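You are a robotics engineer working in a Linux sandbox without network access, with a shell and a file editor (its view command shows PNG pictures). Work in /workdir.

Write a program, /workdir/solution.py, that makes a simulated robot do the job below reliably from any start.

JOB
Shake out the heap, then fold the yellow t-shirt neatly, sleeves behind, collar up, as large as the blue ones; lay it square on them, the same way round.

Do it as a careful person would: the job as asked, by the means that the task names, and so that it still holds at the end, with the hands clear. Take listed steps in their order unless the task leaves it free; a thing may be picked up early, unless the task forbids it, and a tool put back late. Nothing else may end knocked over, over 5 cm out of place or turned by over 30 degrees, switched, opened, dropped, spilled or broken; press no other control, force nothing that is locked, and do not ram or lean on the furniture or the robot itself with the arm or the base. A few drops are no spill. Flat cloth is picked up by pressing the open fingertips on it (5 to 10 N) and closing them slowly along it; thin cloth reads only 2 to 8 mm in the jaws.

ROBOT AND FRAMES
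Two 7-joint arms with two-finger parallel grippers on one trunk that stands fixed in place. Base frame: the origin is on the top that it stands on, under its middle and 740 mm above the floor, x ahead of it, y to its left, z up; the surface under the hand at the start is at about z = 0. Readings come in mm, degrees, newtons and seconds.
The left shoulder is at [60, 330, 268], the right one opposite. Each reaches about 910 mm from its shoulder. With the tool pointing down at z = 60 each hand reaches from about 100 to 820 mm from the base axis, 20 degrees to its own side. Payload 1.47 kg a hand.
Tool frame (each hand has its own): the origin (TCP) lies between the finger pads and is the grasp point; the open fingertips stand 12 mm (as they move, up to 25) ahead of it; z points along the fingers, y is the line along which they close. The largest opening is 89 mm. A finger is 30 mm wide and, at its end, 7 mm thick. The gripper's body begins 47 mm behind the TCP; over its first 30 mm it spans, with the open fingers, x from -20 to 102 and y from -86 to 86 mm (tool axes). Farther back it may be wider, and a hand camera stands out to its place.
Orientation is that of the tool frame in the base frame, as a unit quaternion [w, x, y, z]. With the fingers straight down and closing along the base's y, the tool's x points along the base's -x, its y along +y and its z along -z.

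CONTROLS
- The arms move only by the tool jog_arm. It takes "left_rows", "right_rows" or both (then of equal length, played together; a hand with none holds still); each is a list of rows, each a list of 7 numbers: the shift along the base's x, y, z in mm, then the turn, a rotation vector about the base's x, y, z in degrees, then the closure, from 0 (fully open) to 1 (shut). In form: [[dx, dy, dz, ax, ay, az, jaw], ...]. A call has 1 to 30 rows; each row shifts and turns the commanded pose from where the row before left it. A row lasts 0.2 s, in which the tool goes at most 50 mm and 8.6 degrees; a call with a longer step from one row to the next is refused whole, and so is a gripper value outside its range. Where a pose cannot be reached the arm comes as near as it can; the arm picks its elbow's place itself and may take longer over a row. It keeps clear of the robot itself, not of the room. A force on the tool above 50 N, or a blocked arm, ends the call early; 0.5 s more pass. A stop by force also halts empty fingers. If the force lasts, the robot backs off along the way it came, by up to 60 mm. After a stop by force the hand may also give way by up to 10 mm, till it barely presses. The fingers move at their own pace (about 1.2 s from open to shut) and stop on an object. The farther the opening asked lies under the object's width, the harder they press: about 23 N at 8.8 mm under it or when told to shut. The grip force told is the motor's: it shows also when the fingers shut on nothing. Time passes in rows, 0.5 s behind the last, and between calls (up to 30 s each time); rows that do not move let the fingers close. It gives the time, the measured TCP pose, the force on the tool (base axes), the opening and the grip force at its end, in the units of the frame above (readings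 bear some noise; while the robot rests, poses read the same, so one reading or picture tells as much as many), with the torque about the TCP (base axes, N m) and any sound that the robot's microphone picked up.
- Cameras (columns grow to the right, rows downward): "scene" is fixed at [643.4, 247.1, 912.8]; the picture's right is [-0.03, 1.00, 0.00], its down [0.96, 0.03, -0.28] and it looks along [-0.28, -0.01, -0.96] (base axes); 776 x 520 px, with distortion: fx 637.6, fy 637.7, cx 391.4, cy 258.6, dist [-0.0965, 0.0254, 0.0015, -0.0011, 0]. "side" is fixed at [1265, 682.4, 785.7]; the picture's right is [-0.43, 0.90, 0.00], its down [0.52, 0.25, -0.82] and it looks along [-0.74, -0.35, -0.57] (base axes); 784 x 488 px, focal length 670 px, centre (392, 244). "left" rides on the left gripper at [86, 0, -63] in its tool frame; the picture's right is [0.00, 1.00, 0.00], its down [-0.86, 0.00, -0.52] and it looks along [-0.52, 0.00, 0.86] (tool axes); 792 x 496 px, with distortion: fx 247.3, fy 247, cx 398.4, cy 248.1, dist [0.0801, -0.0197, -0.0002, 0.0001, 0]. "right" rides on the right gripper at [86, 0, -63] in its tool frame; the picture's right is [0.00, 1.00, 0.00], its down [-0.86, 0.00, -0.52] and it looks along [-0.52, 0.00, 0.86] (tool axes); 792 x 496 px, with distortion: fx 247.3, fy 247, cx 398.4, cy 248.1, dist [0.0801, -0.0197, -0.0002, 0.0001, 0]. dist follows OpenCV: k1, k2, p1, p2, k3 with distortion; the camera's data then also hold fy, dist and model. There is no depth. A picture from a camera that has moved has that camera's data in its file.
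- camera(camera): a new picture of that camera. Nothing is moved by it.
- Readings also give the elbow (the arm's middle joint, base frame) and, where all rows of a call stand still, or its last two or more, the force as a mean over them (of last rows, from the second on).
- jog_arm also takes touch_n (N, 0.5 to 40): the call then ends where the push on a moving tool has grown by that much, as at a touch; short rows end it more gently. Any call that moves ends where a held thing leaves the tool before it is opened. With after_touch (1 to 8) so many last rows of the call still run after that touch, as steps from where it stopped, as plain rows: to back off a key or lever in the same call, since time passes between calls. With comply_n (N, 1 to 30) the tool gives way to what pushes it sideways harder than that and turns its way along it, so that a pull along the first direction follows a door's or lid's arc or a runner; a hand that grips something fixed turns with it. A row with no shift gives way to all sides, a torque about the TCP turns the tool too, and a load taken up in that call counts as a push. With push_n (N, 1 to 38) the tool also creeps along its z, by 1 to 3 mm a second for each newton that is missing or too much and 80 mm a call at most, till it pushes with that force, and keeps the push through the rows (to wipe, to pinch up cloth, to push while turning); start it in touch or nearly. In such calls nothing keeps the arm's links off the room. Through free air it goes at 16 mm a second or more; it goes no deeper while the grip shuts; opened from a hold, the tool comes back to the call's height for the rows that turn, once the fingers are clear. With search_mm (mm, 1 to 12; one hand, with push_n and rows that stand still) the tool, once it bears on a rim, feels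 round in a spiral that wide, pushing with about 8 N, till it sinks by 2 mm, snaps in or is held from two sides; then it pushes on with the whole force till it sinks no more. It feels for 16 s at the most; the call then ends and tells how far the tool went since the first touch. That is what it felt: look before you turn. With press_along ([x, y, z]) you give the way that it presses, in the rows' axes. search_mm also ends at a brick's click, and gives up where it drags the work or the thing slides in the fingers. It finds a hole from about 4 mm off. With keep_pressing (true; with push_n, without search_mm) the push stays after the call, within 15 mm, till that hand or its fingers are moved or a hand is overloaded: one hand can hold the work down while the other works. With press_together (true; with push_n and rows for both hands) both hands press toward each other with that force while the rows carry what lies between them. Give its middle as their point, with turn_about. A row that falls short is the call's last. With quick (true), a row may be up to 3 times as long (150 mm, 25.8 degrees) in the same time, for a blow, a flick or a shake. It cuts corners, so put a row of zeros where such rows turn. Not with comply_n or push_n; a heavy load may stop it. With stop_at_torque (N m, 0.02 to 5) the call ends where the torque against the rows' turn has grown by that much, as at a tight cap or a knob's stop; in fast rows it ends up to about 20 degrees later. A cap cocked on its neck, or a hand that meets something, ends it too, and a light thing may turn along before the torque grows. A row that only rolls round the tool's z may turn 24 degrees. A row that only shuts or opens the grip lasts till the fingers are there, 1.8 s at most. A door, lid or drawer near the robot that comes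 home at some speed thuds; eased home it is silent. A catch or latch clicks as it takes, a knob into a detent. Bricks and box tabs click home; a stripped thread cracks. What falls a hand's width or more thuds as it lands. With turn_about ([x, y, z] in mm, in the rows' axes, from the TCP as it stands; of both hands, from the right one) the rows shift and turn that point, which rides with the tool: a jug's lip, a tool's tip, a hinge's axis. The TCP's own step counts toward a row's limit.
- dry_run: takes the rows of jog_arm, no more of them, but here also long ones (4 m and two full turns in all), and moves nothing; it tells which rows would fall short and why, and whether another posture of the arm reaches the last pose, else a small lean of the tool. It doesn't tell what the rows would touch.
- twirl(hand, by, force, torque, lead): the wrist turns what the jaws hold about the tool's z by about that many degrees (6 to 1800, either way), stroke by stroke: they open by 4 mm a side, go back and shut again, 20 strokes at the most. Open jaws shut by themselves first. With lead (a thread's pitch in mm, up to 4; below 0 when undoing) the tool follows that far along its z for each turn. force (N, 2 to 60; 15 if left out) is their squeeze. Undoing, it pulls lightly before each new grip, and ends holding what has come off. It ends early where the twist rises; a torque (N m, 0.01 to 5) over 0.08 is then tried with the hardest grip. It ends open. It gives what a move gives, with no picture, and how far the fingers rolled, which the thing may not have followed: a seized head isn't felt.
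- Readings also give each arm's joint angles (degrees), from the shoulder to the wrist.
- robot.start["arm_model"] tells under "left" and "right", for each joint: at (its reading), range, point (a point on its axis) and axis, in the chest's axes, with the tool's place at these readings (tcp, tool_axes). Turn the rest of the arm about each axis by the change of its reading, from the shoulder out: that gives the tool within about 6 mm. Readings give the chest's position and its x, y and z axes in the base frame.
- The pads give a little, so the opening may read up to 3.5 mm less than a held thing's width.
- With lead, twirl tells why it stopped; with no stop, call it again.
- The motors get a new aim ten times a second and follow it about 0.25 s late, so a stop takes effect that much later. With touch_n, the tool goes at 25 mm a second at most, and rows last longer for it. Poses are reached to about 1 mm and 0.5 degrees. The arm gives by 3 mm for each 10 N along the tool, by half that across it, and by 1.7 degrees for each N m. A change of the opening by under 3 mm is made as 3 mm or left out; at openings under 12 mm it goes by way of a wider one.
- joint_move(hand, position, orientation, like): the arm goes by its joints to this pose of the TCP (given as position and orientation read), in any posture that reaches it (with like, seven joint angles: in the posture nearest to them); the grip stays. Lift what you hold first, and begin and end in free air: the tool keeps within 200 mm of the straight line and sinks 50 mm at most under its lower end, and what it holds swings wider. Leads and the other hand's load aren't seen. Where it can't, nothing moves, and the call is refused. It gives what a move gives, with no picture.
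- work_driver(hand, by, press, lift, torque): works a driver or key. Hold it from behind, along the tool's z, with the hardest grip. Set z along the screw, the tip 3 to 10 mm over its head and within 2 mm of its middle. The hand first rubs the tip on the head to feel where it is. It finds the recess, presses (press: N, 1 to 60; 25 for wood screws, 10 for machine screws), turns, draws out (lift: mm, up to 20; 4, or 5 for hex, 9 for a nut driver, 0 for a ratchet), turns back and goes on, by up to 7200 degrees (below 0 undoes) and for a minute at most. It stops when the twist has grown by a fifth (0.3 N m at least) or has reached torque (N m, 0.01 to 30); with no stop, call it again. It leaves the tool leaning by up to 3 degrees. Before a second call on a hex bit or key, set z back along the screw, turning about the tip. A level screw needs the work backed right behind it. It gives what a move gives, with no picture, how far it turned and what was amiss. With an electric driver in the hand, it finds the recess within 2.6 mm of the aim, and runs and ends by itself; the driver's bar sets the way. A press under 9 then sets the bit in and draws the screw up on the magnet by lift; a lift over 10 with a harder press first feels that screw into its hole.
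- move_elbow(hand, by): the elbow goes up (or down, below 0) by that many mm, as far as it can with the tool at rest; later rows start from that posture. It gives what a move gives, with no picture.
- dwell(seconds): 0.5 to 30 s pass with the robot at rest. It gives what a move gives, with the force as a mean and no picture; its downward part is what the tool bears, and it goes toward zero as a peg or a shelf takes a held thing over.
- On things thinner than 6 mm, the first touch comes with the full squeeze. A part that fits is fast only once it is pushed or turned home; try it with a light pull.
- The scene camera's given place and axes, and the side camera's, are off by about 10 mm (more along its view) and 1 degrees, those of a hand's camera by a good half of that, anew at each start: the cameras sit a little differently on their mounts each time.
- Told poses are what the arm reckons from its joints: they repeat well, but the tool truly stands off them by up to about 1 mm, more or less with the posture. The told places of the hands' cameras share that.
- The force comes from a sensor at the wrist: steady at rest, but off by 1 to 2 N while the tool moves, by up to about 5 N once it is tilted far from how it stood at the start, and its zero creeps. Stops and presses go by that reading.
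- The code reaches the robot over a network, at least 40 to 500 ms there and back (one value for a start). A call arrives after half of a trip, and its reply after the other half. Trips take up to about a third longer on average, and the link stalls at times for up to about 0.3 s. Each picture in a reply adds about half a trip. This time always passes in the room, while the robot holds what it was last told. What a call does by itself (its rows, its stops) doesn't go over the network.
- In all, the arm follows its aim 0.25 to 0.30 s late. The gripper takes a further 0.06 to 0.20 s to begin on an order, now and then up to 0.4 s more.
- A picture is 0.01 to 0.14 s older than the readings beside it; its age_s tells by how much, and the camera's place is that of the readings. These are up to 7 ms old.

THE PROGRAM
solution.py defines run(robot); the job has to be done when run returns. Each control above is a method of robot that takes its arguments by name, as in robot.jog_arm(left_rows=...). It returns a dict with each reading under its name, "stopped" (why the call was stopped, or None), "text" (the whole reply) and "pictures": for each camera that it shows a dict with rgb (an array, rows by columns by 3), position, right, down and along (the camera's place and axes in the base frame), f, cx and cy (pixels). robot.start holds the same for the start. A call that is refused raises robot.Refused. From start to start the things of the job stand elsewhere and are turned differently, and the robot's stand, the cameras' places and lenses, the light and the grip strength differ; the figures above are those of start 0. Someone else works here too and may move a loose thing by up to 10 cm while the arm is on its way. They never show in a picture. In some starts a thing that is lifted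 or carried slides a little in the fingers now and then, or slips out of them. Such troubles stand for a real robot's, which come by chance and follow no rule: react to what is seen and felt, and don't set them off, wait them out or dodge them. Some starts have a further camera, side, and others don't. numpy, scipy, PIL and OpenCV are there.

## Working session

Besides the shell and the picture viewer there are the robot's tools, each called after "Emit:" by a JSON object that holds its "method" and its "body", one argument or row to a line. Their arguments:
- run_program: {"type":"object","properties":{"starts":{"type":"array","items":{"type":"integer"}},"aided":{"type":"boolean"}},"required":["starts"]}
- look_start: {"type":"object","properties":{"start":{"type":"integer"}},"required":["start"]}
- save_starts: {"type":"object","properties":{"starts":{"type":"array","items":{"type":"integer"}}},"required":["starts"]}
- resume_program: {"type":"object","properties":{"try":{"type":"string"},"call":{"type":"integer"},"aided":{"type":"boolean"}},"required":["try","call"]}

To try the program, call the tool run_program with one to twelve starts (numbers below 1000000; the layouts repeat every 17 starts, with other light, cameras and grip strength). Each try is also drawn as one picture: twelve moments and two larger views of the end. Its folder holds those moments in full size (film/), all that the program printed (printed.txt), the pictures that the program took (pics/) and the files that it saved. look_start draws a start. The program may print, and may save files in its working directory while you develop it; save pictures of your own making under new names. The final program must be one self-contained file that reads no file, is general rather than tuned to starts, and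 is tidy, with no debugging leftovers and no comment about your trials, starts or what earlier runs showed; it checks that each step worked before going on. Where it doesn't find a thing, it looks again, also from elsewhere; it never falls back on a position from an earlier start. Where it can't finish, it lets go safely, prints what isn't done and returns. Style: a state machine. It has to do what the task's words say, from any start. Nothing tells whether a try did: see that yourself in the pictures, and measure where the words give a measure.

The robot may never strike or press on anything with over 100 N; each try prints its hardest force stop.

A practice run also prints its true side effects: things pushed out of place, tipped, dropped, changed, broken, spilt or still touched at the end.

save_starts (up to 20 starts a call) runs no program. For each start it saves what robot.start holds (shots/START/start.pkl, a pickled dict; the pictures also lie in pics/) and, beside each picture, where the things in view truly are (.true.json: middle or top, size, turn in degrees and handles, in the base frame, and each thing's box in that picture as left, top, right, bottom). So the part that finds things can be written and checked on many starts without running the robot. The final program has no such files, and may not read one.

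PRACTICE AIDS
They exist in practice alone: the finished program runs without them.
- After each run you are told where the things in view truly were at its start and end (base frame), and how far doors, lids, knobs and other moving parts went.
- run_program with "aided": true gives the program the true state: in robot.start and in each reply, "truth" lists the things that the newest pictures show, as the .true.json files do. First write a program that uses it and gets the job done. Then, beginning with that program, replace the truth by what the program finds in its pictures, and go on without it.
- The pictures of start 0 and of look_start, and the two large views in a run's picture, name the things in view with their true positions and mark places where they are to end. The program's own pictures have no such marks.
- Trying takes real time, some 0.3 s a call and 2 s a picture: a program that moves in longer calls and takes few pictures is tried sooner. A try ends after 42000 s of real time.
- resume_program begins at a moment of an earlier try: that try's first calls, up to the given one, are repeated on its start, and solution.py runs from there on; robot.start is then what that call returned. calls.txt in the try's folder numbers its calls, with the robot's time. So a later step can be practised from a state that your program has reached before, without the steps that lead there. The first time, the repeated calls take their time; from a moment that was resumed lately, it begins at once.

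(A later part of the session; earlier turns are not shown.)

```bash
cd /workdir; cat dev/lab.py; ls runs; ls data q
```

```text
"""resume experiments: the next file in /workdir/q is run"""
import sys,os; sys.path.insert(0,'/workdir/dev')
import lib,traceback
from lib import *
from aid import Logged,chart_picture
class Wrap:
    def __init__(s,robot,n):
        s.r=robot; s.Refused=robot.Refused; s.start={**start(n),**{k:v for k,v in robot.start.items() if k!='pictures'}}
    def __getattr__(s,name): return getattr(s.r,name)
class Lab:
    def __init__(s,robot,n):
        s.robot=Logged(Wrap(robot,n)); s.robot.t=s.robot.start.get('time',0); s.body=Body(s.robot); s.room=Room(*ROOMS[n%17]); s.k=0
        s.room.pile=Box([-900,-900,0],0,(215,244),41)
        for h in HANDS: s.body.opening[h]=0.0 if s.body.width(h)<12 else WIDEST if s.body.width(h)>85 else s.body.width(h)
        s._h=None
    @property
    def handler(s):
        if s._h is None: s._h=Handler(s.body,s.room)
        return s._h
    def view(s,camera): return Handler.view(s,camera)
    def rows(s,hands=HANDS): return Rows(s.body,list(hands))
    def grip(s,tag=''):
        print('  GRIP',tag,*['%s w%.1f g%.0f z%.1f f%s'%(h[0],s.body.width(h),s.body.now[h+'_gripper_force'],s.body.pose(h)[0][2],np.array(s.body.now[h+'_force'])) for h in HANDS],flush=True)
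    def snap(s,tag,cameras=HANDS):
        out=[]
        for c in cameras:
            v=s.view(c); s.k+=1; cv2.imwrite(f'p{s.k:02d}_{tag}_{c}.jpg',v.rgb[...,::-1],[1,93]); out.append(v)
        return out
    def chart(s,tag,views,centre,half=330,height=4,marks=()):
        c=Chart(np.array(centre,float),half,views,s.room,height,step=max(half/220,.7)); s.k+=1
        im=chart_picture(c,None,marks); cv2.putText(im,tag,(4,16),0,.55,(255,255,255),2); cv2.imwrite(f'c{s.k:02d}_{tag}.jpg',im); return c
    def edge(s,hand,point,outward,view=None):
        """the true edge near a point, from the hand's picture"""
        view=view or s.view(hand); t=np.arange(-30,30,.5); across=np.cross(UP,outward)
        pts=at_height(point,3)+t[None,:,None]*outward+np.arange(-10,11,5)[:,None,None]*across
        y=cv2.remap(yellowness(view.rgb),view.project(pts),None,cv2.INTER_LINEAR)>0
        d=np.median(y.sum(1))*.5-30; print('  edge',hand,d); return at_height(point,0)+d*outward
    def frame_for(s,hand,outward,roll=0.,pitch=0.):
        """tool down, closing across an edge, nearest to the present yaw; roll lowers the outer finger"""
        now=bearing(s.body.pose(hand)[1][:,0]); yaw=now+wrap(2*(bearing(outward)+90-now))/2
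        return spin(np.radians(pitch)*tool_down(yaw)[:,1])@tool_down(yaw,roll,bearing(-outward))
def run(robot):
    for f in sorted(glob.glob('/workdir/q/*.py')):
        g=f.replace('/q/','/q/done/')
        try: os.rename(f,g)
        except OSError: continue
        print('EXPERIMENT',os.path.basename(f),time.strftime('%H:%M:%S'))
        env=dict(globals()); env['robot']=robot
        try: exec(open(g).read(),env)
        except Exception: traceback.print_exc(file=sys.stdout)
        print('END',time.strftime('%H:%M:%S')); return
F1=Frame([628,334,0],157.7)
def pinch(L,spec,close,force=7,rest=3,snap=True):
    """spec: hand -> dict(at, out, opening, margin, roll, along) ; close: openings of the closing rows"""
    hover={}
    for h,p in spec.items():
        out=p['out']; p['frame']=L.frame_for(h,np.cross(UP,out) if p.get('along') else out,p.get('roll',0),p.get('pitch',0))
        hover[h]=(at_height(p['at'],85),p['frame'])
    L.rows(spec).to(hover,240,{h:p['opening'] for h,p in spec.items()},2).play()
    near={}
    for h,p in spec.items():
        e=L.edge(h,p['at'],p['out']); mid=e+p['out']*(p['margin']-(15 if p.get('along') else p['opening']/2)); near[h]=(at_height(mid,p.get('z',4)+9),p['frame'])
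    L.rows(spec).to(near,120).play()
    r=L.rows(spec).rest(rest); n=len(close)
    for k,gap in enumerate(close):
        r.by({h:-p['out']*p['opening']/2*p.get('shift',.8)*(not p.get('along'))/n for h,p in spec.items()},opening=float(gap))
    r.play(push_n=force,press_along=[0,0,-1]); L.grip('shut')
    if snap: L.snap('shut',spec)
def pinch2(L,spec,close=(0,),force=7,rest=3,refine=True):
    """spec: hand -> dict(at, out, opening, depth, skew, roll, pitch)"""
    hover={}
    for h,p in spec.items():
        p['axis']=heading(bearing(p['out'])+p.get('skew',0)); p['frame']=L.frame_for(h,p['axis'],p.get('roll',0),p.get('pitch',0)); p.setdefault('opening',30)
        hover[h]=(at_height(p['at'],p.get('z',0)+70),p['frame'])
    L.rows(spec).to(hover,240,{h:p['opening'] for h,p in spec.items()},2).play()
    near={}
    for h,p in spec.items():
        p['edge']=L.edge(h,p['at'],p['out']) if refine else p['at']; mid=p['edge']-p['out']*p.get('depth',10)
        near[h]=(at_height(mid,p.get('z',0)+p.get('above',9)+15*abs(np.sin(np.radians(p.get('pitch',0))))+20*abs(np.sin(np.radians(p.get('roll',0))))),p['frame'])
    L.rows(spec).to(near,150).play()
    r=L.rows(spec).rest(rest); n=len(close)
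    for k,gap in enumerate(close):
        r.by({h:-p['axis']*(p['axis']@p['out'])*p['opening']/2*p.get('shift',.8)/n for h,p in spec.items()},opening=float(gap))
    r.play(push_n=force,press_along=[0,0,-1]); L.grip('shut')
def probe(L,spec,tag,**k):
    print('PROBE',tag,{h:{a:b for a,b in p.items() if a not in('at','out')} for h,p in spec.items()})
    pinch2(L,spec,**k); L.rows(spec).by(35*UP,180).play(); L.grip('up'); L.snap(tag,spec)
    L.rows(spec).by({h:-32*UP+p['out']*12 for h,p in spec.items()},180).by(0*UP,opening=30.).by(40*UP).play()

class X(Lab):
    """experiments with the real handler"""
    def __init__(s,robot,n,pile):
        super().__init__(robot,n); s.room.pile=Box([pile[0],pile[1],0],pile[2],(210,233),41.); s.eyes=Eyes(s.handler); s.outline=None
        s.cam='side' if 'side' in s.robot.start['pictures'] else 'scene'
    def see(s,tag,points,height=4,frame=None,half=330,lines=()):
        s.outline,s.views=s.eyes.shirt(points,height); c=Chart(s.outline.centre,half,s.views,s.room,height,step=half/330); s.k+=1
        im=chart_picture(c,s.outline); cv2.putText(im,tag,(4,16),0,.55,(255,255,255),2); cv2.imwrite(f'c{s.k:02d}_{tag}.jpg',im)
        pickle.dump((s.outline,s.views),open(f'see_{tag}.pkl','wb')); print('  SEE',tag,'area',s.outline.area,s.robot.yellow and {k:s.robot.yellow.get(k) for k in('size','top_z','lies_open','own_corners','neck')},flush=True)
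    def take(s,grips,courses,height=4):
        s.handler.approach(courses)
        for h,c in courses.items():
            if s.outline is not None:
                d=s.eyes.aim(h,grips[h].middle,s.outline,height); print('  AIM',h,d); c.positions=c.positions+d
        s.handler.pinch(grips,courses); s.grip('shut')
    def side(s,tag): s.snap(tag,[s.cam])
def describe(courses):
    for h,c in courses.items():
        print('  COURSE',h,'strain %.1f'%c.strain)
        for p,f in zip(c.positions,c.frames): print('      ',p.round(),'yaw %.0f lean %.0f toward %.0f'%(bearing(f[:,0]),np.degrees(np.arccos(-f[2,2])),bearing(f[:,2])))
def hh_lay(L,frame,spot,shake=False,tension=3.):
    h=L.handler; S=Spots.__new__(Spots); S.handler=h
    sides=dict(zip(HANDS,(1,-1) if frame.side[1]>0 else (-1,1)))
    grips={k:Grip(frame.at([sides[k]*158,0])+3*UP,-frame.up) for k in HANDS}
    shares=np.array([1,.7,.35,0]); paths={}
    for k in HANDS:
        o=(1 if (spot.side[1]>0)==(k=='left') else -1)*168; paths[k]=spot.at(np.c_[o+0*shares,25+shares*520])+(shares*450+12)[:,None]*UP
    c=h.plan(S.lay_keys(grips,spot,paths)); describe(c); L.take(grips,c)
    L.rows().by(25*UP,130).along(c,[2],300).along(c,[3,4],420).play(); L.grip('top')
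    h.stretch(c,5); L.grip('stretched'); L.side('hang')
    L.rows().along(c,[5],240).along(c,[6],300).play(); L.grip('mid'); L.side('mid')
    L.rows().along(c,[7,8],300).play(); L.grip('down'); L.side('down'); L.snap('down')
    h.let_go(c)
def fold(L,grips,targets,tag,keys=None,height=5,speed=170):
    h=L.handler; p=h.plan_any([o for _,o in h.hands_for(list(zip(grips,targets)))],keys or fold_keys); g,c=p; describe(c); L.take(g,c,height)
    n=len(next(iter(c.values())).positions)
    L.rows(c).along(c,range(2,5),speed).play(); L.side(tag+'_mid')
    L.rows(c).along(c,range(5,n-2),speed).play(); L.grip('over'); L.snap(tag+'_over',[*c,L.cam]); h.let_go(c)
def mirror(frame,grip,axis,line,z):
    p=frame.local(grip.held); p[axis]=2*line-p[axis]; return frame.at(p)+z*UP

def drop(frame,gap): return np.abs(frame[2,:2])@[15,gap/2+7]
def let_go2(L,c):
    gap=max(L.body.width(h) for h in c)+20; up={h:(sag(x.frames[-3],gap+6)-sag(x.frames[-3],0))*UP for h,x in c.items()}
    (L.rows(c).by({h:u+.5*UP for h,u in up.items()},opening=gap,least=2).to({h:(x.positions[-2]+up[h],x.frames[-2]) for h,x in c.items()},120)
      .to(poses(c,-1),250,WIDEST).play())
def hh_lay2(L,frame,spot):
    h=L.handler; sides=dict(zip(HANDS,(1,-1) if frame.side[1]>0 else (-1,1))); keys={}; hem=100-np.mean([L.outline.extent(frame.at([x,100]),-frame.up) for x in(-140,140)]); print('hem',hem)
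    grips={k:Grip(frame.at([sides[k]*L.outline.extent(frame.at([0,16]),sides[k]*frame.side),hem+4])+3*UP,sides[k]*frame.side) for k in HANDS}
    span=norm(grips['left'].held-grips['right'].held); mid=(grips['left'].held+grips['right'].held)/2; print('span',span)
    a0=bearing(grips['left'].held-grips['right'].held); ends={k:(1 if (spot.side[1]>0)==(k=='left') else -1) for k in HANDS}; turn=wrap(bearing(ends['left']*spot.side)-a0)
    top=spot.at([0,535])+462*UP
    for k,g in grips.items():
        s=1 if k=='left' else -1; yaw=g.yaws(h.bases[k])[0]; ks=g.keys(yaw,h.bases[k])
        for sh,he in((.1,.3),(.55,.8),(1,1)): ks.append(Key(at_height(mid+sh*(top-mid)+s*heading(a0+sh*turn)*(span/2-4+10*sh),he*462),yaw+sh*turn,85*he,40*he+35,40))
        out=ends[k]*spot.side
        for sh,w,roll,pitch in((.7,10,75,60),(.35,10,55,55),(.08,8,35,40)): ks.append(Key(spot.at([0,15+sh*520])+out*(span/2+w)+(sh*450+12)*UP,yaw+turn,roll,pitch,30))
        way=unit(out-.5*spot.up); end=spot.at([0,13])+out*(span/2)+10*UP
        ks+=[Key(p,yaw+turn,12,25,20,-22*way) for p in(end,end+30*way,end+30*way+HOVER*UP)]; keys[k]=ks
    c=h.plan(keys); describe(c); L.take(grips,c)
    L.rows().by(25*UP,130).along(c,[2],300).along(c,[3,4],420).rest(1).along(c,[5,6,7,8],300).play(); L.grip('down'); L.snap('down',[*HANDS,L.cam]); let_go2(L,c)
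def hh_lay3(L,frame,spot,alpha=40):
    h=L.handler; sides=dict(zip(HANDS,(1,-1) if frame.side[1]>0 else (-1,1))); keys={}; hem=100-np.mean([L.outline.extent(frame.at([x,100]),-frame.up) for x in(-140,140)])
    grips={k:Grip(frame.at([s*(L.outline.extent(frame.at([0,25]),s*frame.side)-1),hem+1])+3*UP,heading(frame.angle+180+s*alpha),12) for k,s in sides.items()}
    span=norm(grips['left'].held-grips['right'].held); mid=(grips['left'].held+grips['right'].held)/2; print('span',span)
    a0=bearing(grips['left'].held-grips['right'].held); ends={k:(1 if (spot.side[1]>0)==(k=='left') else -1) for k in HANDS}; turn=wrap(bearing(ends['left']*spot.side)-a0)
    top=spot.at([0,535])+462*UP
    for first in(0,1):
      for second in(0,1):
        for (k,g),pick in zip(grips.items(),(first,second)):
            s=1 if k=='left' else -1; yaw=g.yaws(h.bases[k])[-pick]; ks=g.keys(yaw,h.bases[k])
            twist=turn-wrap(2*(yaw-a0))*(ends[k]!=sides[k]); print(k,'yaw',yaw,'twist',twist)
            for sh,he in((.1,.3),(.55,.8),(1,1)): ks.append(Key(at_height(mid+sh*(top-mid)+s*heading(a0+sh*turn)*(span/2-4+10*sh),he*462),yaw+sh*(turn+twist)/2,85*he,40*he+35,40))
            out=ends[k]*spot.side
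            for sh,w,roll,pitch in((.7,10,75,60),(.35,10,55,55),(.08,8,35,40)): ks.append(Key(spot.at([0,15+sh*520])+out*(span/2+w)+(sh*450+12)*UP,yaw+twist+sh*(turn-twist)/2,roll,pitch,20+30*sh))
            way=heading(spot.angle+180+ends[k]*alpha); end=spot.at([0,15])+out*(span/2)+8*UP
            ks+=[Key(p,yaw+twist,22,25,15,-22*way) for p in(end,end+28*way,end+28*way+HOVER*UP)]; keys[k]=ks
        c=h.plan(keys)
        if c: break
      if c: break
    describe(c); L.take(grips,c); L.snap('shut',HANDS)
    L.rows().by(25*UP,130).along(c,[2],300).along(c,[3,4],420).rest(1).along(c,[5,6,7,8],300).play(); L.grip('down'); L.snap('down',[*HANDS,L.cam]); let_go2(L,c)
def fold2(L,grips,targets,tag,height=5,speed=200,snap=False):
    h=L.handler; g,c=next(filter(None,(h.plan_any([o for _,o in h.hands_for(list(zip(grips,targets)))],fold_keys) for _ in range(5)))); describe(c); L.take(g,c,height)
    n=len(next(iter(c.values())).positions)
    if snap: L.rows(c).along(c,range(2,5),speed).play(); L.snap(tag+'_mid',[*c,L.cam])
    L.rows(c).along(c,range(5 if snap else 2,n-2),speed).play(); L.grip('over'); L.snap(tag+'_over',[*c,L.cam][:3 if snap else 1]); let_go2(L,c)
def refit(L,F,folds,busy):
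    p=pattern(folds); p=p[(p[:,0]*busy<70)&(np.abs(p[:,0])<175)]; F=fit_pattern(L.outline,p,[F]); print('  FRAME',F.origin,round(F.angle,1),*[side_profile(L.outline,F,s)[1][::2] for s in(1,-1)],sep='\n   '); return F
def hang_keys(g,aim,yaw,base):
    goal,ahead,z=aim; turn=wrap(bearing(ahead)-bearing(g.outward)); ks=g.keys(yaw,base); top=goal-ahead*235+(z+225)*UP
    ks+=[Key(g.held+g.outward*70+35*UP,yaw,15,30,10),Key(g.held-g.outward*40+200*UP,yaw,25,30,15),Key(g.held-g.outward*80+290*UP,yaw,25,30,15),Key(top+40*UP,yaw+turn,25,30,10),Key(top,yaw+turn,20,25,8)]
    ks+=[Key(goal-ahead*d+(z+e)*UP,yaw+turn,12,20,6,-l*ahead) for d,e,l in((130,135,12),(50,55,22),(0,16,26),(-25,20,26),(-25,120,12))]
    return ks

def tip(outline,near,outward,radius=60):
    rim=outline.rim[norm(outline.rim-at_height(near,0))<radius]; out=rim@outward; w=np.maximum(out-out.max()+14,0); p=w@rim/w.sum()
    return p+outward*(out.max()-p@outward)
def fold_keys3(grip,aim,yaw,base):
    target,crease,pull=aim; way=target-grip.held; radius=max(norm(way[:2])/2,28); twist=wrap(2*(crease-yaw)); ahead=heading(2*crease-bearing(grip.outward))
    arc=[(s,grip.held+s*way+e*radius*UP+pull*min(s*5,1,(1-s)*8)) for s,e in((.12,.33),(.3,.68),(.5,.85),(.7,.66),(.88,.31),(1,0))]; beyond=target+28*ahead
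    keys=grip.keys(yaw,base)
    for (s,p),lean in zip(arc+[(1,beyond+3*UP),(1,beyond+HOVER*UP)],FOLD_LEANS):
        forced=easy_lean(p-base); keys.append(Key(p,yaw+s*twist,6+lean+forced+.15*p[2],28+forced,15,-lean*max(1-forced/25,0)*ahead))
    return keys
def best_plan(h,jobs,keys):
    for _ in range(5):
        p=h.plan_any([o for _,o in h.hands_for(jobs)],keys)
        if p: return p
def do(L,plan,tag,height,speed,stops=()):
    g,c=plan; describe(c); L.take(g,c,height); n=len(next(iter(c.values())).positions); k=2
    for stop in (*stops,n-2):
        L.rows(c).along(c,range(k,stop),speed).play(); k=stop; L.grip(tag); L.snap(f'{tag}{stop}',[*c,L.cam] if stop<n-2 else [L.cam])
    let_go2(L,c)
def half(L,F,alpha=45,over=25,depth=13,z=22,pull=4):
    hem=100-np.mean([L.outline.extent(F.at([x,100]),-F.up) for x in(-80,0,80)]); jobs=[]; top=200+np.mean([L.outline.extent(F.at([x,200]),F.up) for x in(-54,54)]); print('hem',hem,'top',top)
    for s in(1,-1):
        out=heading(F.angle-s*alpha); g=Grip(tip(L.outline,F.at([s*110,450]),out)+6*UP,out,depth); jobs.append((g,(mirror(F,g,1,(hem+top-over)/2,z),F.angle+90,s*pull*F.side)))
    do(L,best_plan(L.handler,jobs,fold_keys3),'half',8,240,[5])
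def track_keys(grip,track,yaw,base):
    places,angles=track; keys=grip.keys(yaw,base); end=places[-1]+22*heading(angles[-1])
    for p,a in zip([*places,end+3*UP,end+HOVER*UP],[*angles,angles[-1],angles[-1]]):
        forced=easy_lean(p-base); keys.append(Key(p,yaw+a-angles[0],14+forced,25+forced,10,-28*max(1-forced/25,0)*heading(a)))
    return keys
def tow(L,g,length,turn,z=16,tag='tow'):
    n=max(int(length/60),2); a=bearing(g.outward)+np.linspace(0,turn,n+1); p=at_height(g.held,z)+25*g.outward+np.r_[[0*UP],np.cumsum(length/n*heading((a[1:]+a[:-1])/2),0)]
    do(L,best_plan(L.handler,[(g,(p,a))],track_keys),tag,15,150)
def look_packet(L,tag,at,angle,height=15):
    L.see(tag,ring(at,190),height,half=220); b=L.outline.box().facing(angle); print('BOX',tag,b.origin,round(b.angle,1),b.size); L.side(tag); return b
def lift_keys(grip,aim,yaw,base):
    b,goal,z=aim; local=b.local(grip.held); hang=b.size[1]/2+local[1]; turn=wrap(goal.angle-b.angle); wide=local+[4*np.sign(local[0]),0]; keys=grip.keys(yaw,base)
    for f,t,back,up in((b,0,.2*hang,.35*hang),(b,0,.7*hang,.9*hang),(b,0,.9*hang,hang+z+25),(goal,turn,hang+25,hang+z+25),(goal,turn,hang+15,.92*hang+z),(goal,turn,.55*hang,.55*hang+z),(goal,turn,.15*hang,.18*hang+z+12)):
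        keys.append(Key(f.at(wide-[0,back])+up*UP,yaw+t,15+.15*up,28+.1*up,20))
    ahead=heading(bearing(grip.outward)+turn); end=goal.at(local)+(z+16)*UP
    return keys+[Key(p,yaw+turn,20,25,12,-24*ahead) for p in(end,end+26*ahead+3*UP,end+26*ahead+HOVER*UP)]
def corner_grip(L,b,corner,alpha=45,depth=14,z=8):
    out=unit(b.side*corner[0]*np.sin(np.radians(alpha))+b.up*corner[1]*np.cos(np.radians(alpha))); return Grip(tip(L.outline,b.at(np.array(corner)*b.size/2),out)+z*UP,out,depth)
def fold_keys4(grip,aim,yaw,base,H=68):
    target,crease,pull=aim; way=target-grip.held; twist=wrap(2*(crease-yaw)); ahead=heading(2*crease-bearing(grip.outward))
    arc=[(t,grip.held+s*way+e*H*UP+pull*min(s*5,1,(1-s)*8)) for s,e,t in((.08,.5,.05),(.22,.95,.22),(.5,1,.6),(.78,.85,.9),(.92,.4,1),(1,0,1))]; beyond=target+28*ahead
    keys=grip.keys(yaw,base)
    for (t,p),lean in zip(arc+[(1,beyond+3*UP),(1,beyond+HOVER*UP)],(0,8,18,22,24,24,24,12)):
        forced=easy_lean(p-base); keys.append(Key(p,yaw+t*twist,14+forced+.1*p[2],24+forced,15,-lean*max(1-forced/35,0)*ahead))
    return keys
002_start1
003_start0
003_start10
003_start14
003_start15
003_start2
003_start5
003_start6
003_start9
005_start1
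005_start2
005_start3
005_start5
005_start6
005_start9
006_start0
006_start10
006_start12
006_start13
006_start16
006_start2
006_start3
006_start4
006_start5
006_start6
006_start7
006_start9
007_start0
007_start1
007_start14
007_start2
007_start3
007_start9
008_start1
009_start2
010_start1
011_start1
012_start1
013_start1
014_start1
015_start1
016_start1
017_start1
018_start1
data:
g1.pkl
g2.pkl
src_007
t0.net
t1.net

q:
done
```

```bash
cd /workdir; cat dev/hooks.py dev/b1.py dev/aid.py dev/lib.py dev/mock.py dev/build.py; for s in 0 1 2 3 9 14; do tail -2 runs/007_start$s/calls.txt; ls -l --time-style=full-iso runs/007_start$s | head -5; done
```

```text
"""the program with logging and chart pictures"""
import sys; sys.path.insert(0,'/workdir/dev')
import lib,traceback
from lib import *
from aid import Logged,chart_picture
QUIET=False; import os; lib.MOST_HANDLINGS=int(os.environ.get("MOST",36))
class Watch(Job):
    def __init__(s,robot):
        super().__init__(robot); s.k=0; s.robot=robot; print('room',bearing(s.room.axes[0]).round(),round(s.room.end),round(s.room.wall))
    def save(s,tag,lines=(),marks=(),half=330,height=4,centre=None):
        c=Chart(s.outline.centre if centre is None else centre,half,s.views,s.room,height,step=1.5); im=chart_picture(c,s.outline,marks); n=len(im)-1
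        px=lambda p:(n-c.index(p)[...,::-1]).round().astype('i4')
        for l in lines:
            if len(l)==4: cv2.polylines(im,[px(l)],True,(255,255,0),1)
            else:
                for p in px(l): cv2.circle(im,tuple(map(int,p)),1,(255,255,0),-1)
        s.k+=1; cv2.putText(im,f'{s.k} {tag}',(4,16),0,.55,(255,255,255),2); cv2.imwrite(f'c{s.k:02d}.jpg',im)
        pickle.dump((tag,s.outline.grid.origin,s.outline.grid.step,np.packbits(s.outline.mask),s.outline.mask.shape,getattr(s.robot,'yellow',None)),open('seen.pkl','ab'))
    def truth(s):
        t=getattr(s.robot,'yellow',None)
        if not t: return ''
        if 'own_corners' not in t: return str(t)
        H1,H2,S1,S2=np.array(t['own_corners']); return 'TRUE open %s top %s cross %.0f'%(t['lies_open'],t['top_z'],np.cross(H1-H2,np.array(t['neck'])-H2)[2]/1000)
    def find_pile(s):
        r=super().find_pile(); p=s.room.pile; print('  PILE',p.origin,round(p.angle,1),p.size); return r
    def inspect(s):
        s.spread=None
        try: return super().inspect()
        finally:
            p=s.spread
            if p:
                print('  SEE %d area %.0f open %d flat %d face %d'%(s.k+1,s.outline.area,p.open,p.flat,p.face),np.array(getattr(p,'flaws',[]))*10,'contrast %.3f'%getattr(p,'contrast',0),p.frame and (p.frame.origin[:2].round().tolist(),round(p.frame.angle%360)),s.truth(),flush=True)
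    def plan_shake(s):
        t=time.time(); r=grips,hold,spot,courses=super().plan_shake(); name=([k for k,v in HOLDS.items() if v is hold]+['one'])[0]
        print('  HOLD',name,{h[0]:g.middle[:2].round().tolist() for h,g in grips.items()},'spot',spot.origin[:2].round(),round(spot.angle),'top',round(list(courses.values())[0].positions[4,2]),'strain',[round(float(c.strain),1) for c in courses.values()],'%.0fs'%(time.time()-t),flush=True)
        s.save(name+' face%d'%s.spread.face,[s.spread.frame.at(pattern())] if s.spread.frame else [],[(h[0],g.middle) for h,g in grips.items()]); return r
    def next_fold(s):
        before=dict(s.folds); r=super().next_fold(); print('  FOLDS',{k:round(v) for k,v in s.folds.items()},r.name,s.edges.round().tolist() if r is State.FOLD_SIDE else '',s.truth())
        for side in before: print('    profile',side,side_profile(s.outline,s.frame,side)[1][::3].astype(int))
        s.save(r.name,[s.frame.at(pattern(before))],[('e',p) for p in s.frame.at(s.edges*[s.side,1])] if r is State.FOLD_SIDE else [],height=6); return r
    def check_packet(s):
        r=super().check_packet(); p=s.room.pile; b=s.packet
        print('  PACKET at',p.local(b.origin),'turn %.1f'%wrap(b.angle-p.angle),'size',b.size,'want',s.size,'misfit %.0f'%s.carrier.misfit(b),{k:round(float(v),2) for k,v in packet_flaws(s.outline,s.views,b,s.size,s.room.ground(b.origin)+PACKET_HEIGHT).items()},'pile',p.origin[:2],round(p.angle,1),s.truth(),flush=True)
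        s.save(r.name,[b.corners(),p.corners()],half=230,height=10); return r
    def plan_carry(s,packet):
        goal,plan=r=super().plan_carry(packet); print('  CARRY',{h[0]:c.positions[[1,-3],:2].round().tolist() for h,c in plan[1].items()},'to misfit %.0f'%s.carrier.misfit(goal)); return r
def run(robot):
    try: Watch(robot if QUIET else Logged(robot)).run()
    except Exception: traceback.print_exc(file=sys.stdout)
"""first real batch: lenient, with extra pictures"""
import sys; sys.path.insert(0,'/workdir/dev')
import lib,hooks,traceback
from lib import *
from aid import Logged
CAP=8000
class B1(hooks.Watch):
    def __init__(s,robot):
        super().__init__(robot); s.t0=time.time(); s.cam='side' if 'side' in robot.start['pictures'] else 'scene'
        try: print('DRY',robot.r.dry_run(left_rows=[[0,0,20,0,0,0,0],[1500,0,0,0,0,0,0]]))
        except Exception as e: print('DRY',repr(e))
        h=s.handler; let_go=h.let_go; stretch=h.stretch
        def lg(courses):
            s.body.look(s.cam); let_go(courses)
        def st(courses,key):
            stretch(courses,key); s.body.look(s.cam)
        h.let_go=lg; h.stretch=st
    def take(s,grips,courses,height=None):
        if time.time()-s.t0>CAP+(1500 if height else 0): raise Unfinished('time cap')
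        super().take(grips,courses,height)
        if height: s.body.look(list(courses)[0])
    def inspect(s):
        S=lib.Spread
        def spread(o,v,slack):
            p=S(o,v,1+.12*len(s.holds))
            if p.flat and len(s.holds)>=3: p.face=1
            return p
        lib.Spread=spread
        try: return super().inspect()
        finally: lib.Spread=S
    def next_fold(s):
        before=dict(s.folds); r=super().next_fold()
        if r is State.SHAKE_OUT:
            print('  LENIENT')
            todo=[x for x in(1,-1) if x not in before]
            s.folds={x:s.folds.get(x,s.size[0]/2) for x in(1,-1)}
            if not todo: return State.FOLD_HALF
            s.folds=before; s.side=todo[0]; s.folds[s.side]=s.size[0]/2; s.edges=np.array(((HEM[0],HEM_GRIP),(SLEEVE_TIP[0]-14,SLEEVE_GRIP))); return State.FOLD_SIDE
        return r
    def check_packet(s):
        r=super().check_packet()
        if r is State.SHAKE_OUT and s.drags<4:
            print('  LENIENT'); return State.DONE if s.carrier.misfit(s.packet)<ON_PILE else State.CARRY
        return r
def run(robot):
    try: B1(Logged(robot)).run()
    except Exception: traceback.print_exc(file=sys.stdout)
"""logging wrapper round the robot"""
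import sys; sys.path.insert(0,'/workdir/dev')
from lib import *
class Logged:
    def __init__(s,robot):
        s.r=robot; s.start=robot.start; s.Refused=robot.Refused; s.t0=s.tl=time.time(); s.n=0; s.f=open('log.pkl','wb'); s.yellow=None; s.t=0; s.note(robot.start)
        print('clock',time.strftime('%H:%M:%S'))
    def note(s,r):
        for t in r.get('truth') or []:
            if 'yellow' in t['name']: s.yellow=t
    def __getattr__(s,name):
        def f(**k):
            t=time.time(); think=t-s.tl
            try: r=getattr(s.r,name)(**k)
            except s.Refused as e: print('REFUSED',name,e,flush=True); s.tl=time.time(); raise
            s.n+=1; s.note(r); s.tl=time.time()
            pickle.dump((name,k,{a:b for a,b in r.items() if a!='pictures'}),s.f); s.f.flush()
            dt=(r.get('time') or s.t)-s.t; s.t+=dt; rows=k.get('left_rows') or k.get('right_rows') or []
            print(s.n,name,k.get('camera') or k.get('hand') or len(rows),'push'*('push_n' in k),'| think %.1f real %.0f/%.0f t %.1f(+%.1f)'%(think,s.tl-t,s.tl-s.t0,s.t,dt),r['stopped'] or '',
              *([f"{h[0]}{np.round(r[h+'_position']).astype(int).tolist()} w{r[h+'_width']:.1f} f{norm(np.array(r[h+'_force'])):.0f}" for h in HANDS] if 'left_position' in r else []),
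              *(['dq %.0f'%np.abs(np.array(k['like'])-r[k['hand']+'_joint angles']).max()] if name=='joint_move' else []),flush=True)
            return r
        return f
def true_pile(truth):
    if not any('blue' in t['name'] for t in truth): return Pile([-300,200,0],heading(45),(330,330),41)
    t=max([t for t in truth if 'blue' in t['name']],key=lambda t:t['centre'][2])
    return Pile(t['centre'],heading(t['yaw']+90),t['size'][:2],41)
def chart_picture(chart,outline=None,marks=()):
    im=np.ascontiguousarray(chart.merged(lambda rgb:rgb,0)[...,::-1]); im=np.clip(im*(110/max(np.median(im[chart.source>=0]),1)),0,255).astype('u1')
    if outline is not None: im[tuple(np.round(chart.index(outline.rim)).astype(int).T[::-1])]=(0,0,255)
    im=np.ascontiguousarray(im.transpose(1,0,2)[::-1,::-1]); n=len(im)-1
    for name,p in marks:
        i=chart.index(p); c=(int(n-i[1]),int(n-i[0])); cv2.circle(im,c,3,(255,0,0),-1); cv2.putText(im,name,(c[0]+4,c[1]-4),0,.45,(255,255,255),1)
    return im
import glob,pickle,json,sys,time
exec(compile(''.join(open(f).read() for f in sorted(glob.glob('/workdir/src/[a-z]_*.py'))),'/tmp/all_src.py','exec'))
open('/tmp/all_src.py','w').write(''.join(open(f).read() for f in sorted(glob.glob('/workdir/src/[a-z]_*.py'))))
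np.set_printoptions(precision=1,suppress=True,linewidth=160)
ROOMS={**{i:(45,1032,430) for i in(0,1,8,11)},**{i:(-45,530,545) for i in(3,4,5,12,13,16)},**{i:(-45,622,545) for i in(2,6,7,10)},9:(-45,718,555),14:(135,290,425),15:(45,430,418)}
def start(i): return pickle.load(open(f'/workdir/shots/{i}/start.pkl','rb'))
def arms_of(s): return {h:Arm(s['arm_model'][h],np.array(s['chest position']),h=='left') for h in HANDS}
def loadview(f):
    p=json.load(open(f.replace('.png','.json'))); p['rgb']=cv2.imread(f)[...,::-1].copy(); return View(p)
def recs(f):
    with open(f,'rb') as fh:
        while True:
            try: yield pickle.load(fh)
            except EOFError: return
"""stand-in robot with the local cloth and drawn pictures"""
import sys; sys.path.insert(0,'/workdir/dev')
import acts,draw,gen,cloth,os
from lib import *
from mock0 import Kin,Refused
from spots import true_pile
def band():
    out=[]
    for front in(0,1):
        im=np.ones((500,560),'u1')
        for s in(1,-1): cv2.polylines(im,[(np.array(cloth.neckline(front))*[s,1]+[280,10]).round().astype('i4')],False,0,1)
        out.append(1-.25*(cv2.distanceTransform(im,cv2.DIST_L2,5)<14))
    return np.concatenate(out).astype('f4')
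BAND=band()
class Mock(Kin):
    def __init__(s,i,seed=0,state='heap',slip=0.):
        super().__init__(i); s.rng=r=np.random.default_rng(seed+i); s.pile=s.room.pile=true_pile(i); s.slip=slip
        s.c=gen.Cloth(16.5,int(r.integers(20)),ell=r.uniform(11,15),mu=r.uniform(.4,.6),mug=.45,th=2.6,soft=.1); acts.heap(s.c,r)
        y=[t for t in s.truth if 'yellow' in t['name']]; at=np.array(y[0]['centre'])*[1,1,0]
        s.c.set(s.c.x[:,:3]-np.r_[s.c.x[:,:2].mean(0),0]+at); s.c.boxes([(s.pile.origin,np.array([s.pile.side,s.pile.up,UP]),[*(s.pile.size/2-12),29],12)])
        s.err={k:(r.normal(size=3)*(6 if k=='scene' else 3.3),spin(r.normal(size=3)*np.radians(.6 if k=='scene' else .33))) for k in('scene',*HANDS)}
        s.held={}; s.lag={}; s.awake=False; s.sq={h:0. for h in HANDS}
    def tip(s,h): return [a[0] for a in s.arms[h].pose(s.q[h][None])]
    def reply(s,stopped=None):
        r=super().reply(stopped); r['truth']=[]
        for h in HANDS:
            p,R=s.tip(h); r[h+'_position']=(p-TIP*R[:,2]).tolist(); r[h+'_width']=max(s.w[h],3.5*(h in s.c.pins))
        return r
    def step(s,T):
        s.t+=T
        if not s.c.pins and s.c.speed<3 and not s.awake: return
        s.awake=False
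        for _ in range(max(int(round(T/.05)),1)):
            for h in s.c.pins:
                p,R=s.tip(h); a=s.lag[h]; a[0]+=(p-a[0])*.38; a[1]+=(a[0]-a[1])*.38; a[2]=spin(.25*turn_between(a[2],R))@a[2]
                s.sq[h]+=(np.clip(1-s.w[h]/s.held[h],0,1)-s.sq[h])*.4
            s.c.advance(.05,{h:(s.lag[h][1],s.lag[h][2],s.sq[h]) for h in s.c.pins})
    def jog_arm(s,left_rows=None,right_rows=None,quick=False,push_n=None,touch_n=None,**k):
        rows={h:np.array(r) for h,r in(('left',left_rows),('right',right_rows)) if r is not None}; n=len(next(iter(rows.values())))
        assert n<=30 and not(quick and push_n); cmd={h:s.tip(h) for h in rows}; stop=None
        def go(h):
            q,m=s.arms[h].follow(s.q[h][None],*cmd[h],4); s.q[h]=q[0]
            if m[0]>10: print('   MOCK miss',h,m)
        if push_n:
            for h in rows:
                p,R=cmd[h]; g=41.*(s.pile.outside(p)<0); z=s.c.layers(p)[0]; p[2]=g+max((z[0]-g)*.45 if len(z) else 0,3); go(h)
                s.c.grab(h,p.copy(),R,s.w[h]); s.held[h]=s.w[h]; s.lag[h]=[p.copy(),p.copy(),R]; s.sq[h]=0.
        for j in range(n):
            parts=4 if touch_n else 1
            for _ in range(parts):
                for h,r in rows.items():
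                    assert norm(r[j,:3])<=50*(1+2*quick) and norm(r[j,3:6])<=8.6*(1+2*quick) and 0<=r[j,6]<=1,r[j]
                    p,R=cmd[h]; R2=spin(np.radians(r[j,3:6])/parts)@R; cmd[h]=[p+r[j,:3]/parts+TIP*(R2-R)[:,2],R2]; go(h); w=89*(1-r[j,6])
                    if h in s.c.pins and (w>s.w[h]+1 and w>20 or cmd[h][0][2]>60 and s.rng.random()<s.slip):
                        s.c.drop(h); s.awake=True
                        if w<5: stop='the held thing left the tool'
                    s.w[h]=w
                s.check('jog'); s.step(.1 if touch_n else .2)
                if touch_n and len(s.c.pins)==2:
                    u=unit(cmd['left'][0]-cmd['right'][0])
                    if acts.tension(s.c,'right')@u-acts.tension(s.c,'left')@u>1.1: stop='touch'
                if stop: break
            if stop: break
        s.step(.5); return s.reply(stop)
    def joint_move(s,hand,position,orientation,like):
        assert not s.c.pins; r=super().joint_move(hand,position,orientation,like); s.c.settle(1.); s.c.speed=0; return r
    def camera(s,camera):
        p=dict(s.start['pictures'][camera]); p.pop('dist',None); p.pop('fy',None)
        if camera in HANDS:
            P,R=s.tip(camera); ax=CAMERA_AXES@R.T; p.update(position=P+R@CAMERA_PLACE,right=ax[0],down=ax[1],along=ax[2])
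        v=View(p); eye=v.position+s.err[camera][0]; H,W=p['rgb'].shape[:2]; u,w=np.meshgrid(np.arange(W),np.arange(H))
        ray=(np.stack([(u-p['cx'])/p['f'],(w-p['cy'])/p['f'],1+0*u],-1)@v.axes@s.err[camera][1]).astype('f4'); ok=ray[...,2]<-.02
        hit=lambda z:eye+ray*((z-eye[2])/np.minimum(ray[...,2:],-.02)); g=hit(0.)
        im=np.where((ok&(s.room.on_table(g)>0))[...,None],[130,120,100],[110,110,110]).astype('f4'); zp=np.full((H,W),-1.)
        for z in(2,14,26,38):
            q=hit(z); m=ok&(s.pile.outside(q)<0); zp[m]=z; im[m]=np.array([70,95,135])*(.8 if z<38 else 1)
        loc=s.pile.local(q)-[0,s.pile.size[1]/2-4]; im[m&(np.abs(norm(loc)-58)<7)]*=.8
        x=s.c.x[:,:3]; pr=eye[:2]+(x[:,:2]-eye[:2])*eye[2]/np.maximum(eye[2]-x[:,2:],20); o=pr.min(0)-10; size=min(int((pr.max(0)-o).max()/2)+10,700)
        z,a,b,_=draw.geometry(s.c,s.c.x,o,2.,size,eye,0.); n=np.abs(b[...,2])/(norm(b[...,:3])+1e-6)
        lum=(.55+.45*n)*cv2.remap(BAND,np.stack([a[...,0]+280,a[...,1]+10+500*(a[...,3]>1.5)],-1).astype('f4'),None,cv2.INTER_LINEAR)
        m=((g[...,:2]-o)/2).astype('f4'); zc=cv2.remap(z,m,None,cv2.INTER_NEAREST,borderValue=-1); lum=cv2.remap(lum.astype('f4'),m,None,cv2.INTER_LINEAR); m=ok&(zc>0)&(zc>zp-3)
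        im[m]=lum[m][:,None]*[150,122,32]; p['rgb']=np.clip(im+s.rng.normal(size=im.shape),0,255).astype('u1'); s.t+=.2
        return dict(stopped=None,text='',pictures={camera:p},truth=[])
if __name__=='__main__':
    import hooks
    for a in sys.argv[1:]:
        i,seed=(list(map(int,a.split(':')))+[0])[:2]; d=f'/tmp/mock/{i}'; os.system(f'rm -rf {d}; mkdir -p {d}'); os.chdir(d); print('=== MOCK',a); t=time.time()
        m=Mock(i,seed,slip=float(os.environ.get('SLIP',0))); hooks.QUIET=True; hooks.run(m); loc=m.pile.local(m.c.x[:,:3].astype(float))
        print('=== END',a,'extent',loc.min(0),loc.max(0),'sim %.0f s, real %.0f s'%(m.t,time.time()-t),flush=True)
"""python dev/build.py NET [hooks file] -> solution.py"""
import sys,glob,pickle,base64,textwrap,numpy as np
sys.path.insert(0,'/workdir/dev')
def weights(name):
    import net; P=list(pickle.load(open(f'/workdir/data/{name}.net','rb')).P); P[-1]=P[-1][:,:3]
    q=np.clip(np.round(np.arcsinh(np.concatenate([p.ravel() for p in P])*20)*24),-127,127).astype('i1'); s=base64.b85encode(q.tobytes(),pad=True).decode()
    open('/workdir/src/z_weights.py','w').write('\n\n# The weights of the network in landmarks(), a byte each.\nWEIGHTS = """\n'+'\n'.join(s[i:i+120] for i in range(0,len(s),120))+'\n"""\n')
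if __name__=='__main__':
    if sys.argv[1]!='-': weights(sys.argv[1])
    s=''.join(open(f).read() for f in sorted(glob.glob('/workdir/src/[a-z]_*.py')))
    for f in sys.argv[2:]: s+='\n\n'+open(f).read()
    open('/workdir/solution.py','w').write(s); print(len(s.splitlines()),'lines')
225 498.4 s camera
226 499.1 s camera
total 2344
-rw-r--r-- 1 agent agent   43190 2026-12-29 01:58:46.214848116 +0000 c01.jpg
-rw-r--r-- 1 agent agent   36596 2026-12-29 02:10:23.511652296 +0000 c02.jpg
-rw-r--r-- 1 agent agent   39169 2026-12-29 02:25:37.644429963 +0000 c03.jpg
-rw-r--r-- 1 agent agent   40369 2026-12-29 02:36:21.939861136 +0000 c04.jpg
316 694.3 s camera
317 694.5 s camera
total 3500
-rw-r--r-- 1 agent agent   41697 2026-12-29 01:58:37.716035873 +0000 c01.jpg
-rw-r--r-- 1 agent agent   40128 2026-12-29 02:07:18.565062697 +0000 c02.jpg
-rw-r--r-- 1 agent agent   44353 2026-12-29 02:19:52.883318559 +0000 c03.jpg
-rw-r--r-- 1 agent agent   41772 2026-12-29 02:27:11.365235755 +0000 c04.jpg
364 761.5 s camera
365 761.7 s camera
total 3828
-rw-r--r-- 1 agent agent   41634 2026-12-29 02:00:25.674866943 +0000 c01.jpg
-rw-r--r-- 1 agent agent   41198 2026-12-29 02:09:04.169161247 +0000 c02.jpg
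-rw-r--r-- 1 agent agent   43712 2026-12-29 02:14:39.488977058 +0000 c03.jpg
-rw-r--r-- 1 agent agent   52899 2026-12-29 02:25:47.261735465 +0000 c04.jpg
294 628.1 s camera
295 628.3 s camera
total 3588
-rw-r--r-- 1 agent agent   42830 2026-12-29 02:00:28.969018717 +0000 c01.jpg
-rw-r--r-- 1 agent agent   43682 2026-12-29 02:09:47.132881211 +0000 c02.jpg
-rw-r--r-- 1 agent agent   41940 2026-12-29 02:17:12.676072434 +0000 c03.jpg
-rw-r--r-- 1 agent agent   47189 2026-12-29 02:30:50.084477333 +0000 c04.jpg
246 612.6 s camera
247 613.1 s camera
total 3000
-rw-r--r-- 1 agent agent   44137 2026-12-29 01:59:42.231020079 +0000 c01.jpg
-rw-r--r-- 1 agent agent   36966 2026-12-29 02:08:33.700717499 +0000 c02.jpg
-rw-r--r-- 1 agent agent   40572 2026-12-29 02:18:42.036344337 +0000 c03.jpg
-rw-r--r-- 1 agent agent   39605 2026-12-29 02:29:59.551290067 +0000 c04.jpg
319 670.8 s camera
320 671.1 s camera
total 3340
-rw-r--r-- 1 agent agent   39660 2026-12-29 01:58:56.968050808 +0000 c01.jpg
-rw-r--r-- 1 agent agent   37605 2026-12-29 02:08:05.458842967 +0000 c02.jpg
-rw-r--r-- 1 agent agent   38405 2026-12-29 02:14:41.891273518 +0000 c03.jpg
-rw-r--r-- 1 agent agent   39572 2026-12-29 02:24:59.767229916 +0000 c04.jpg
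```

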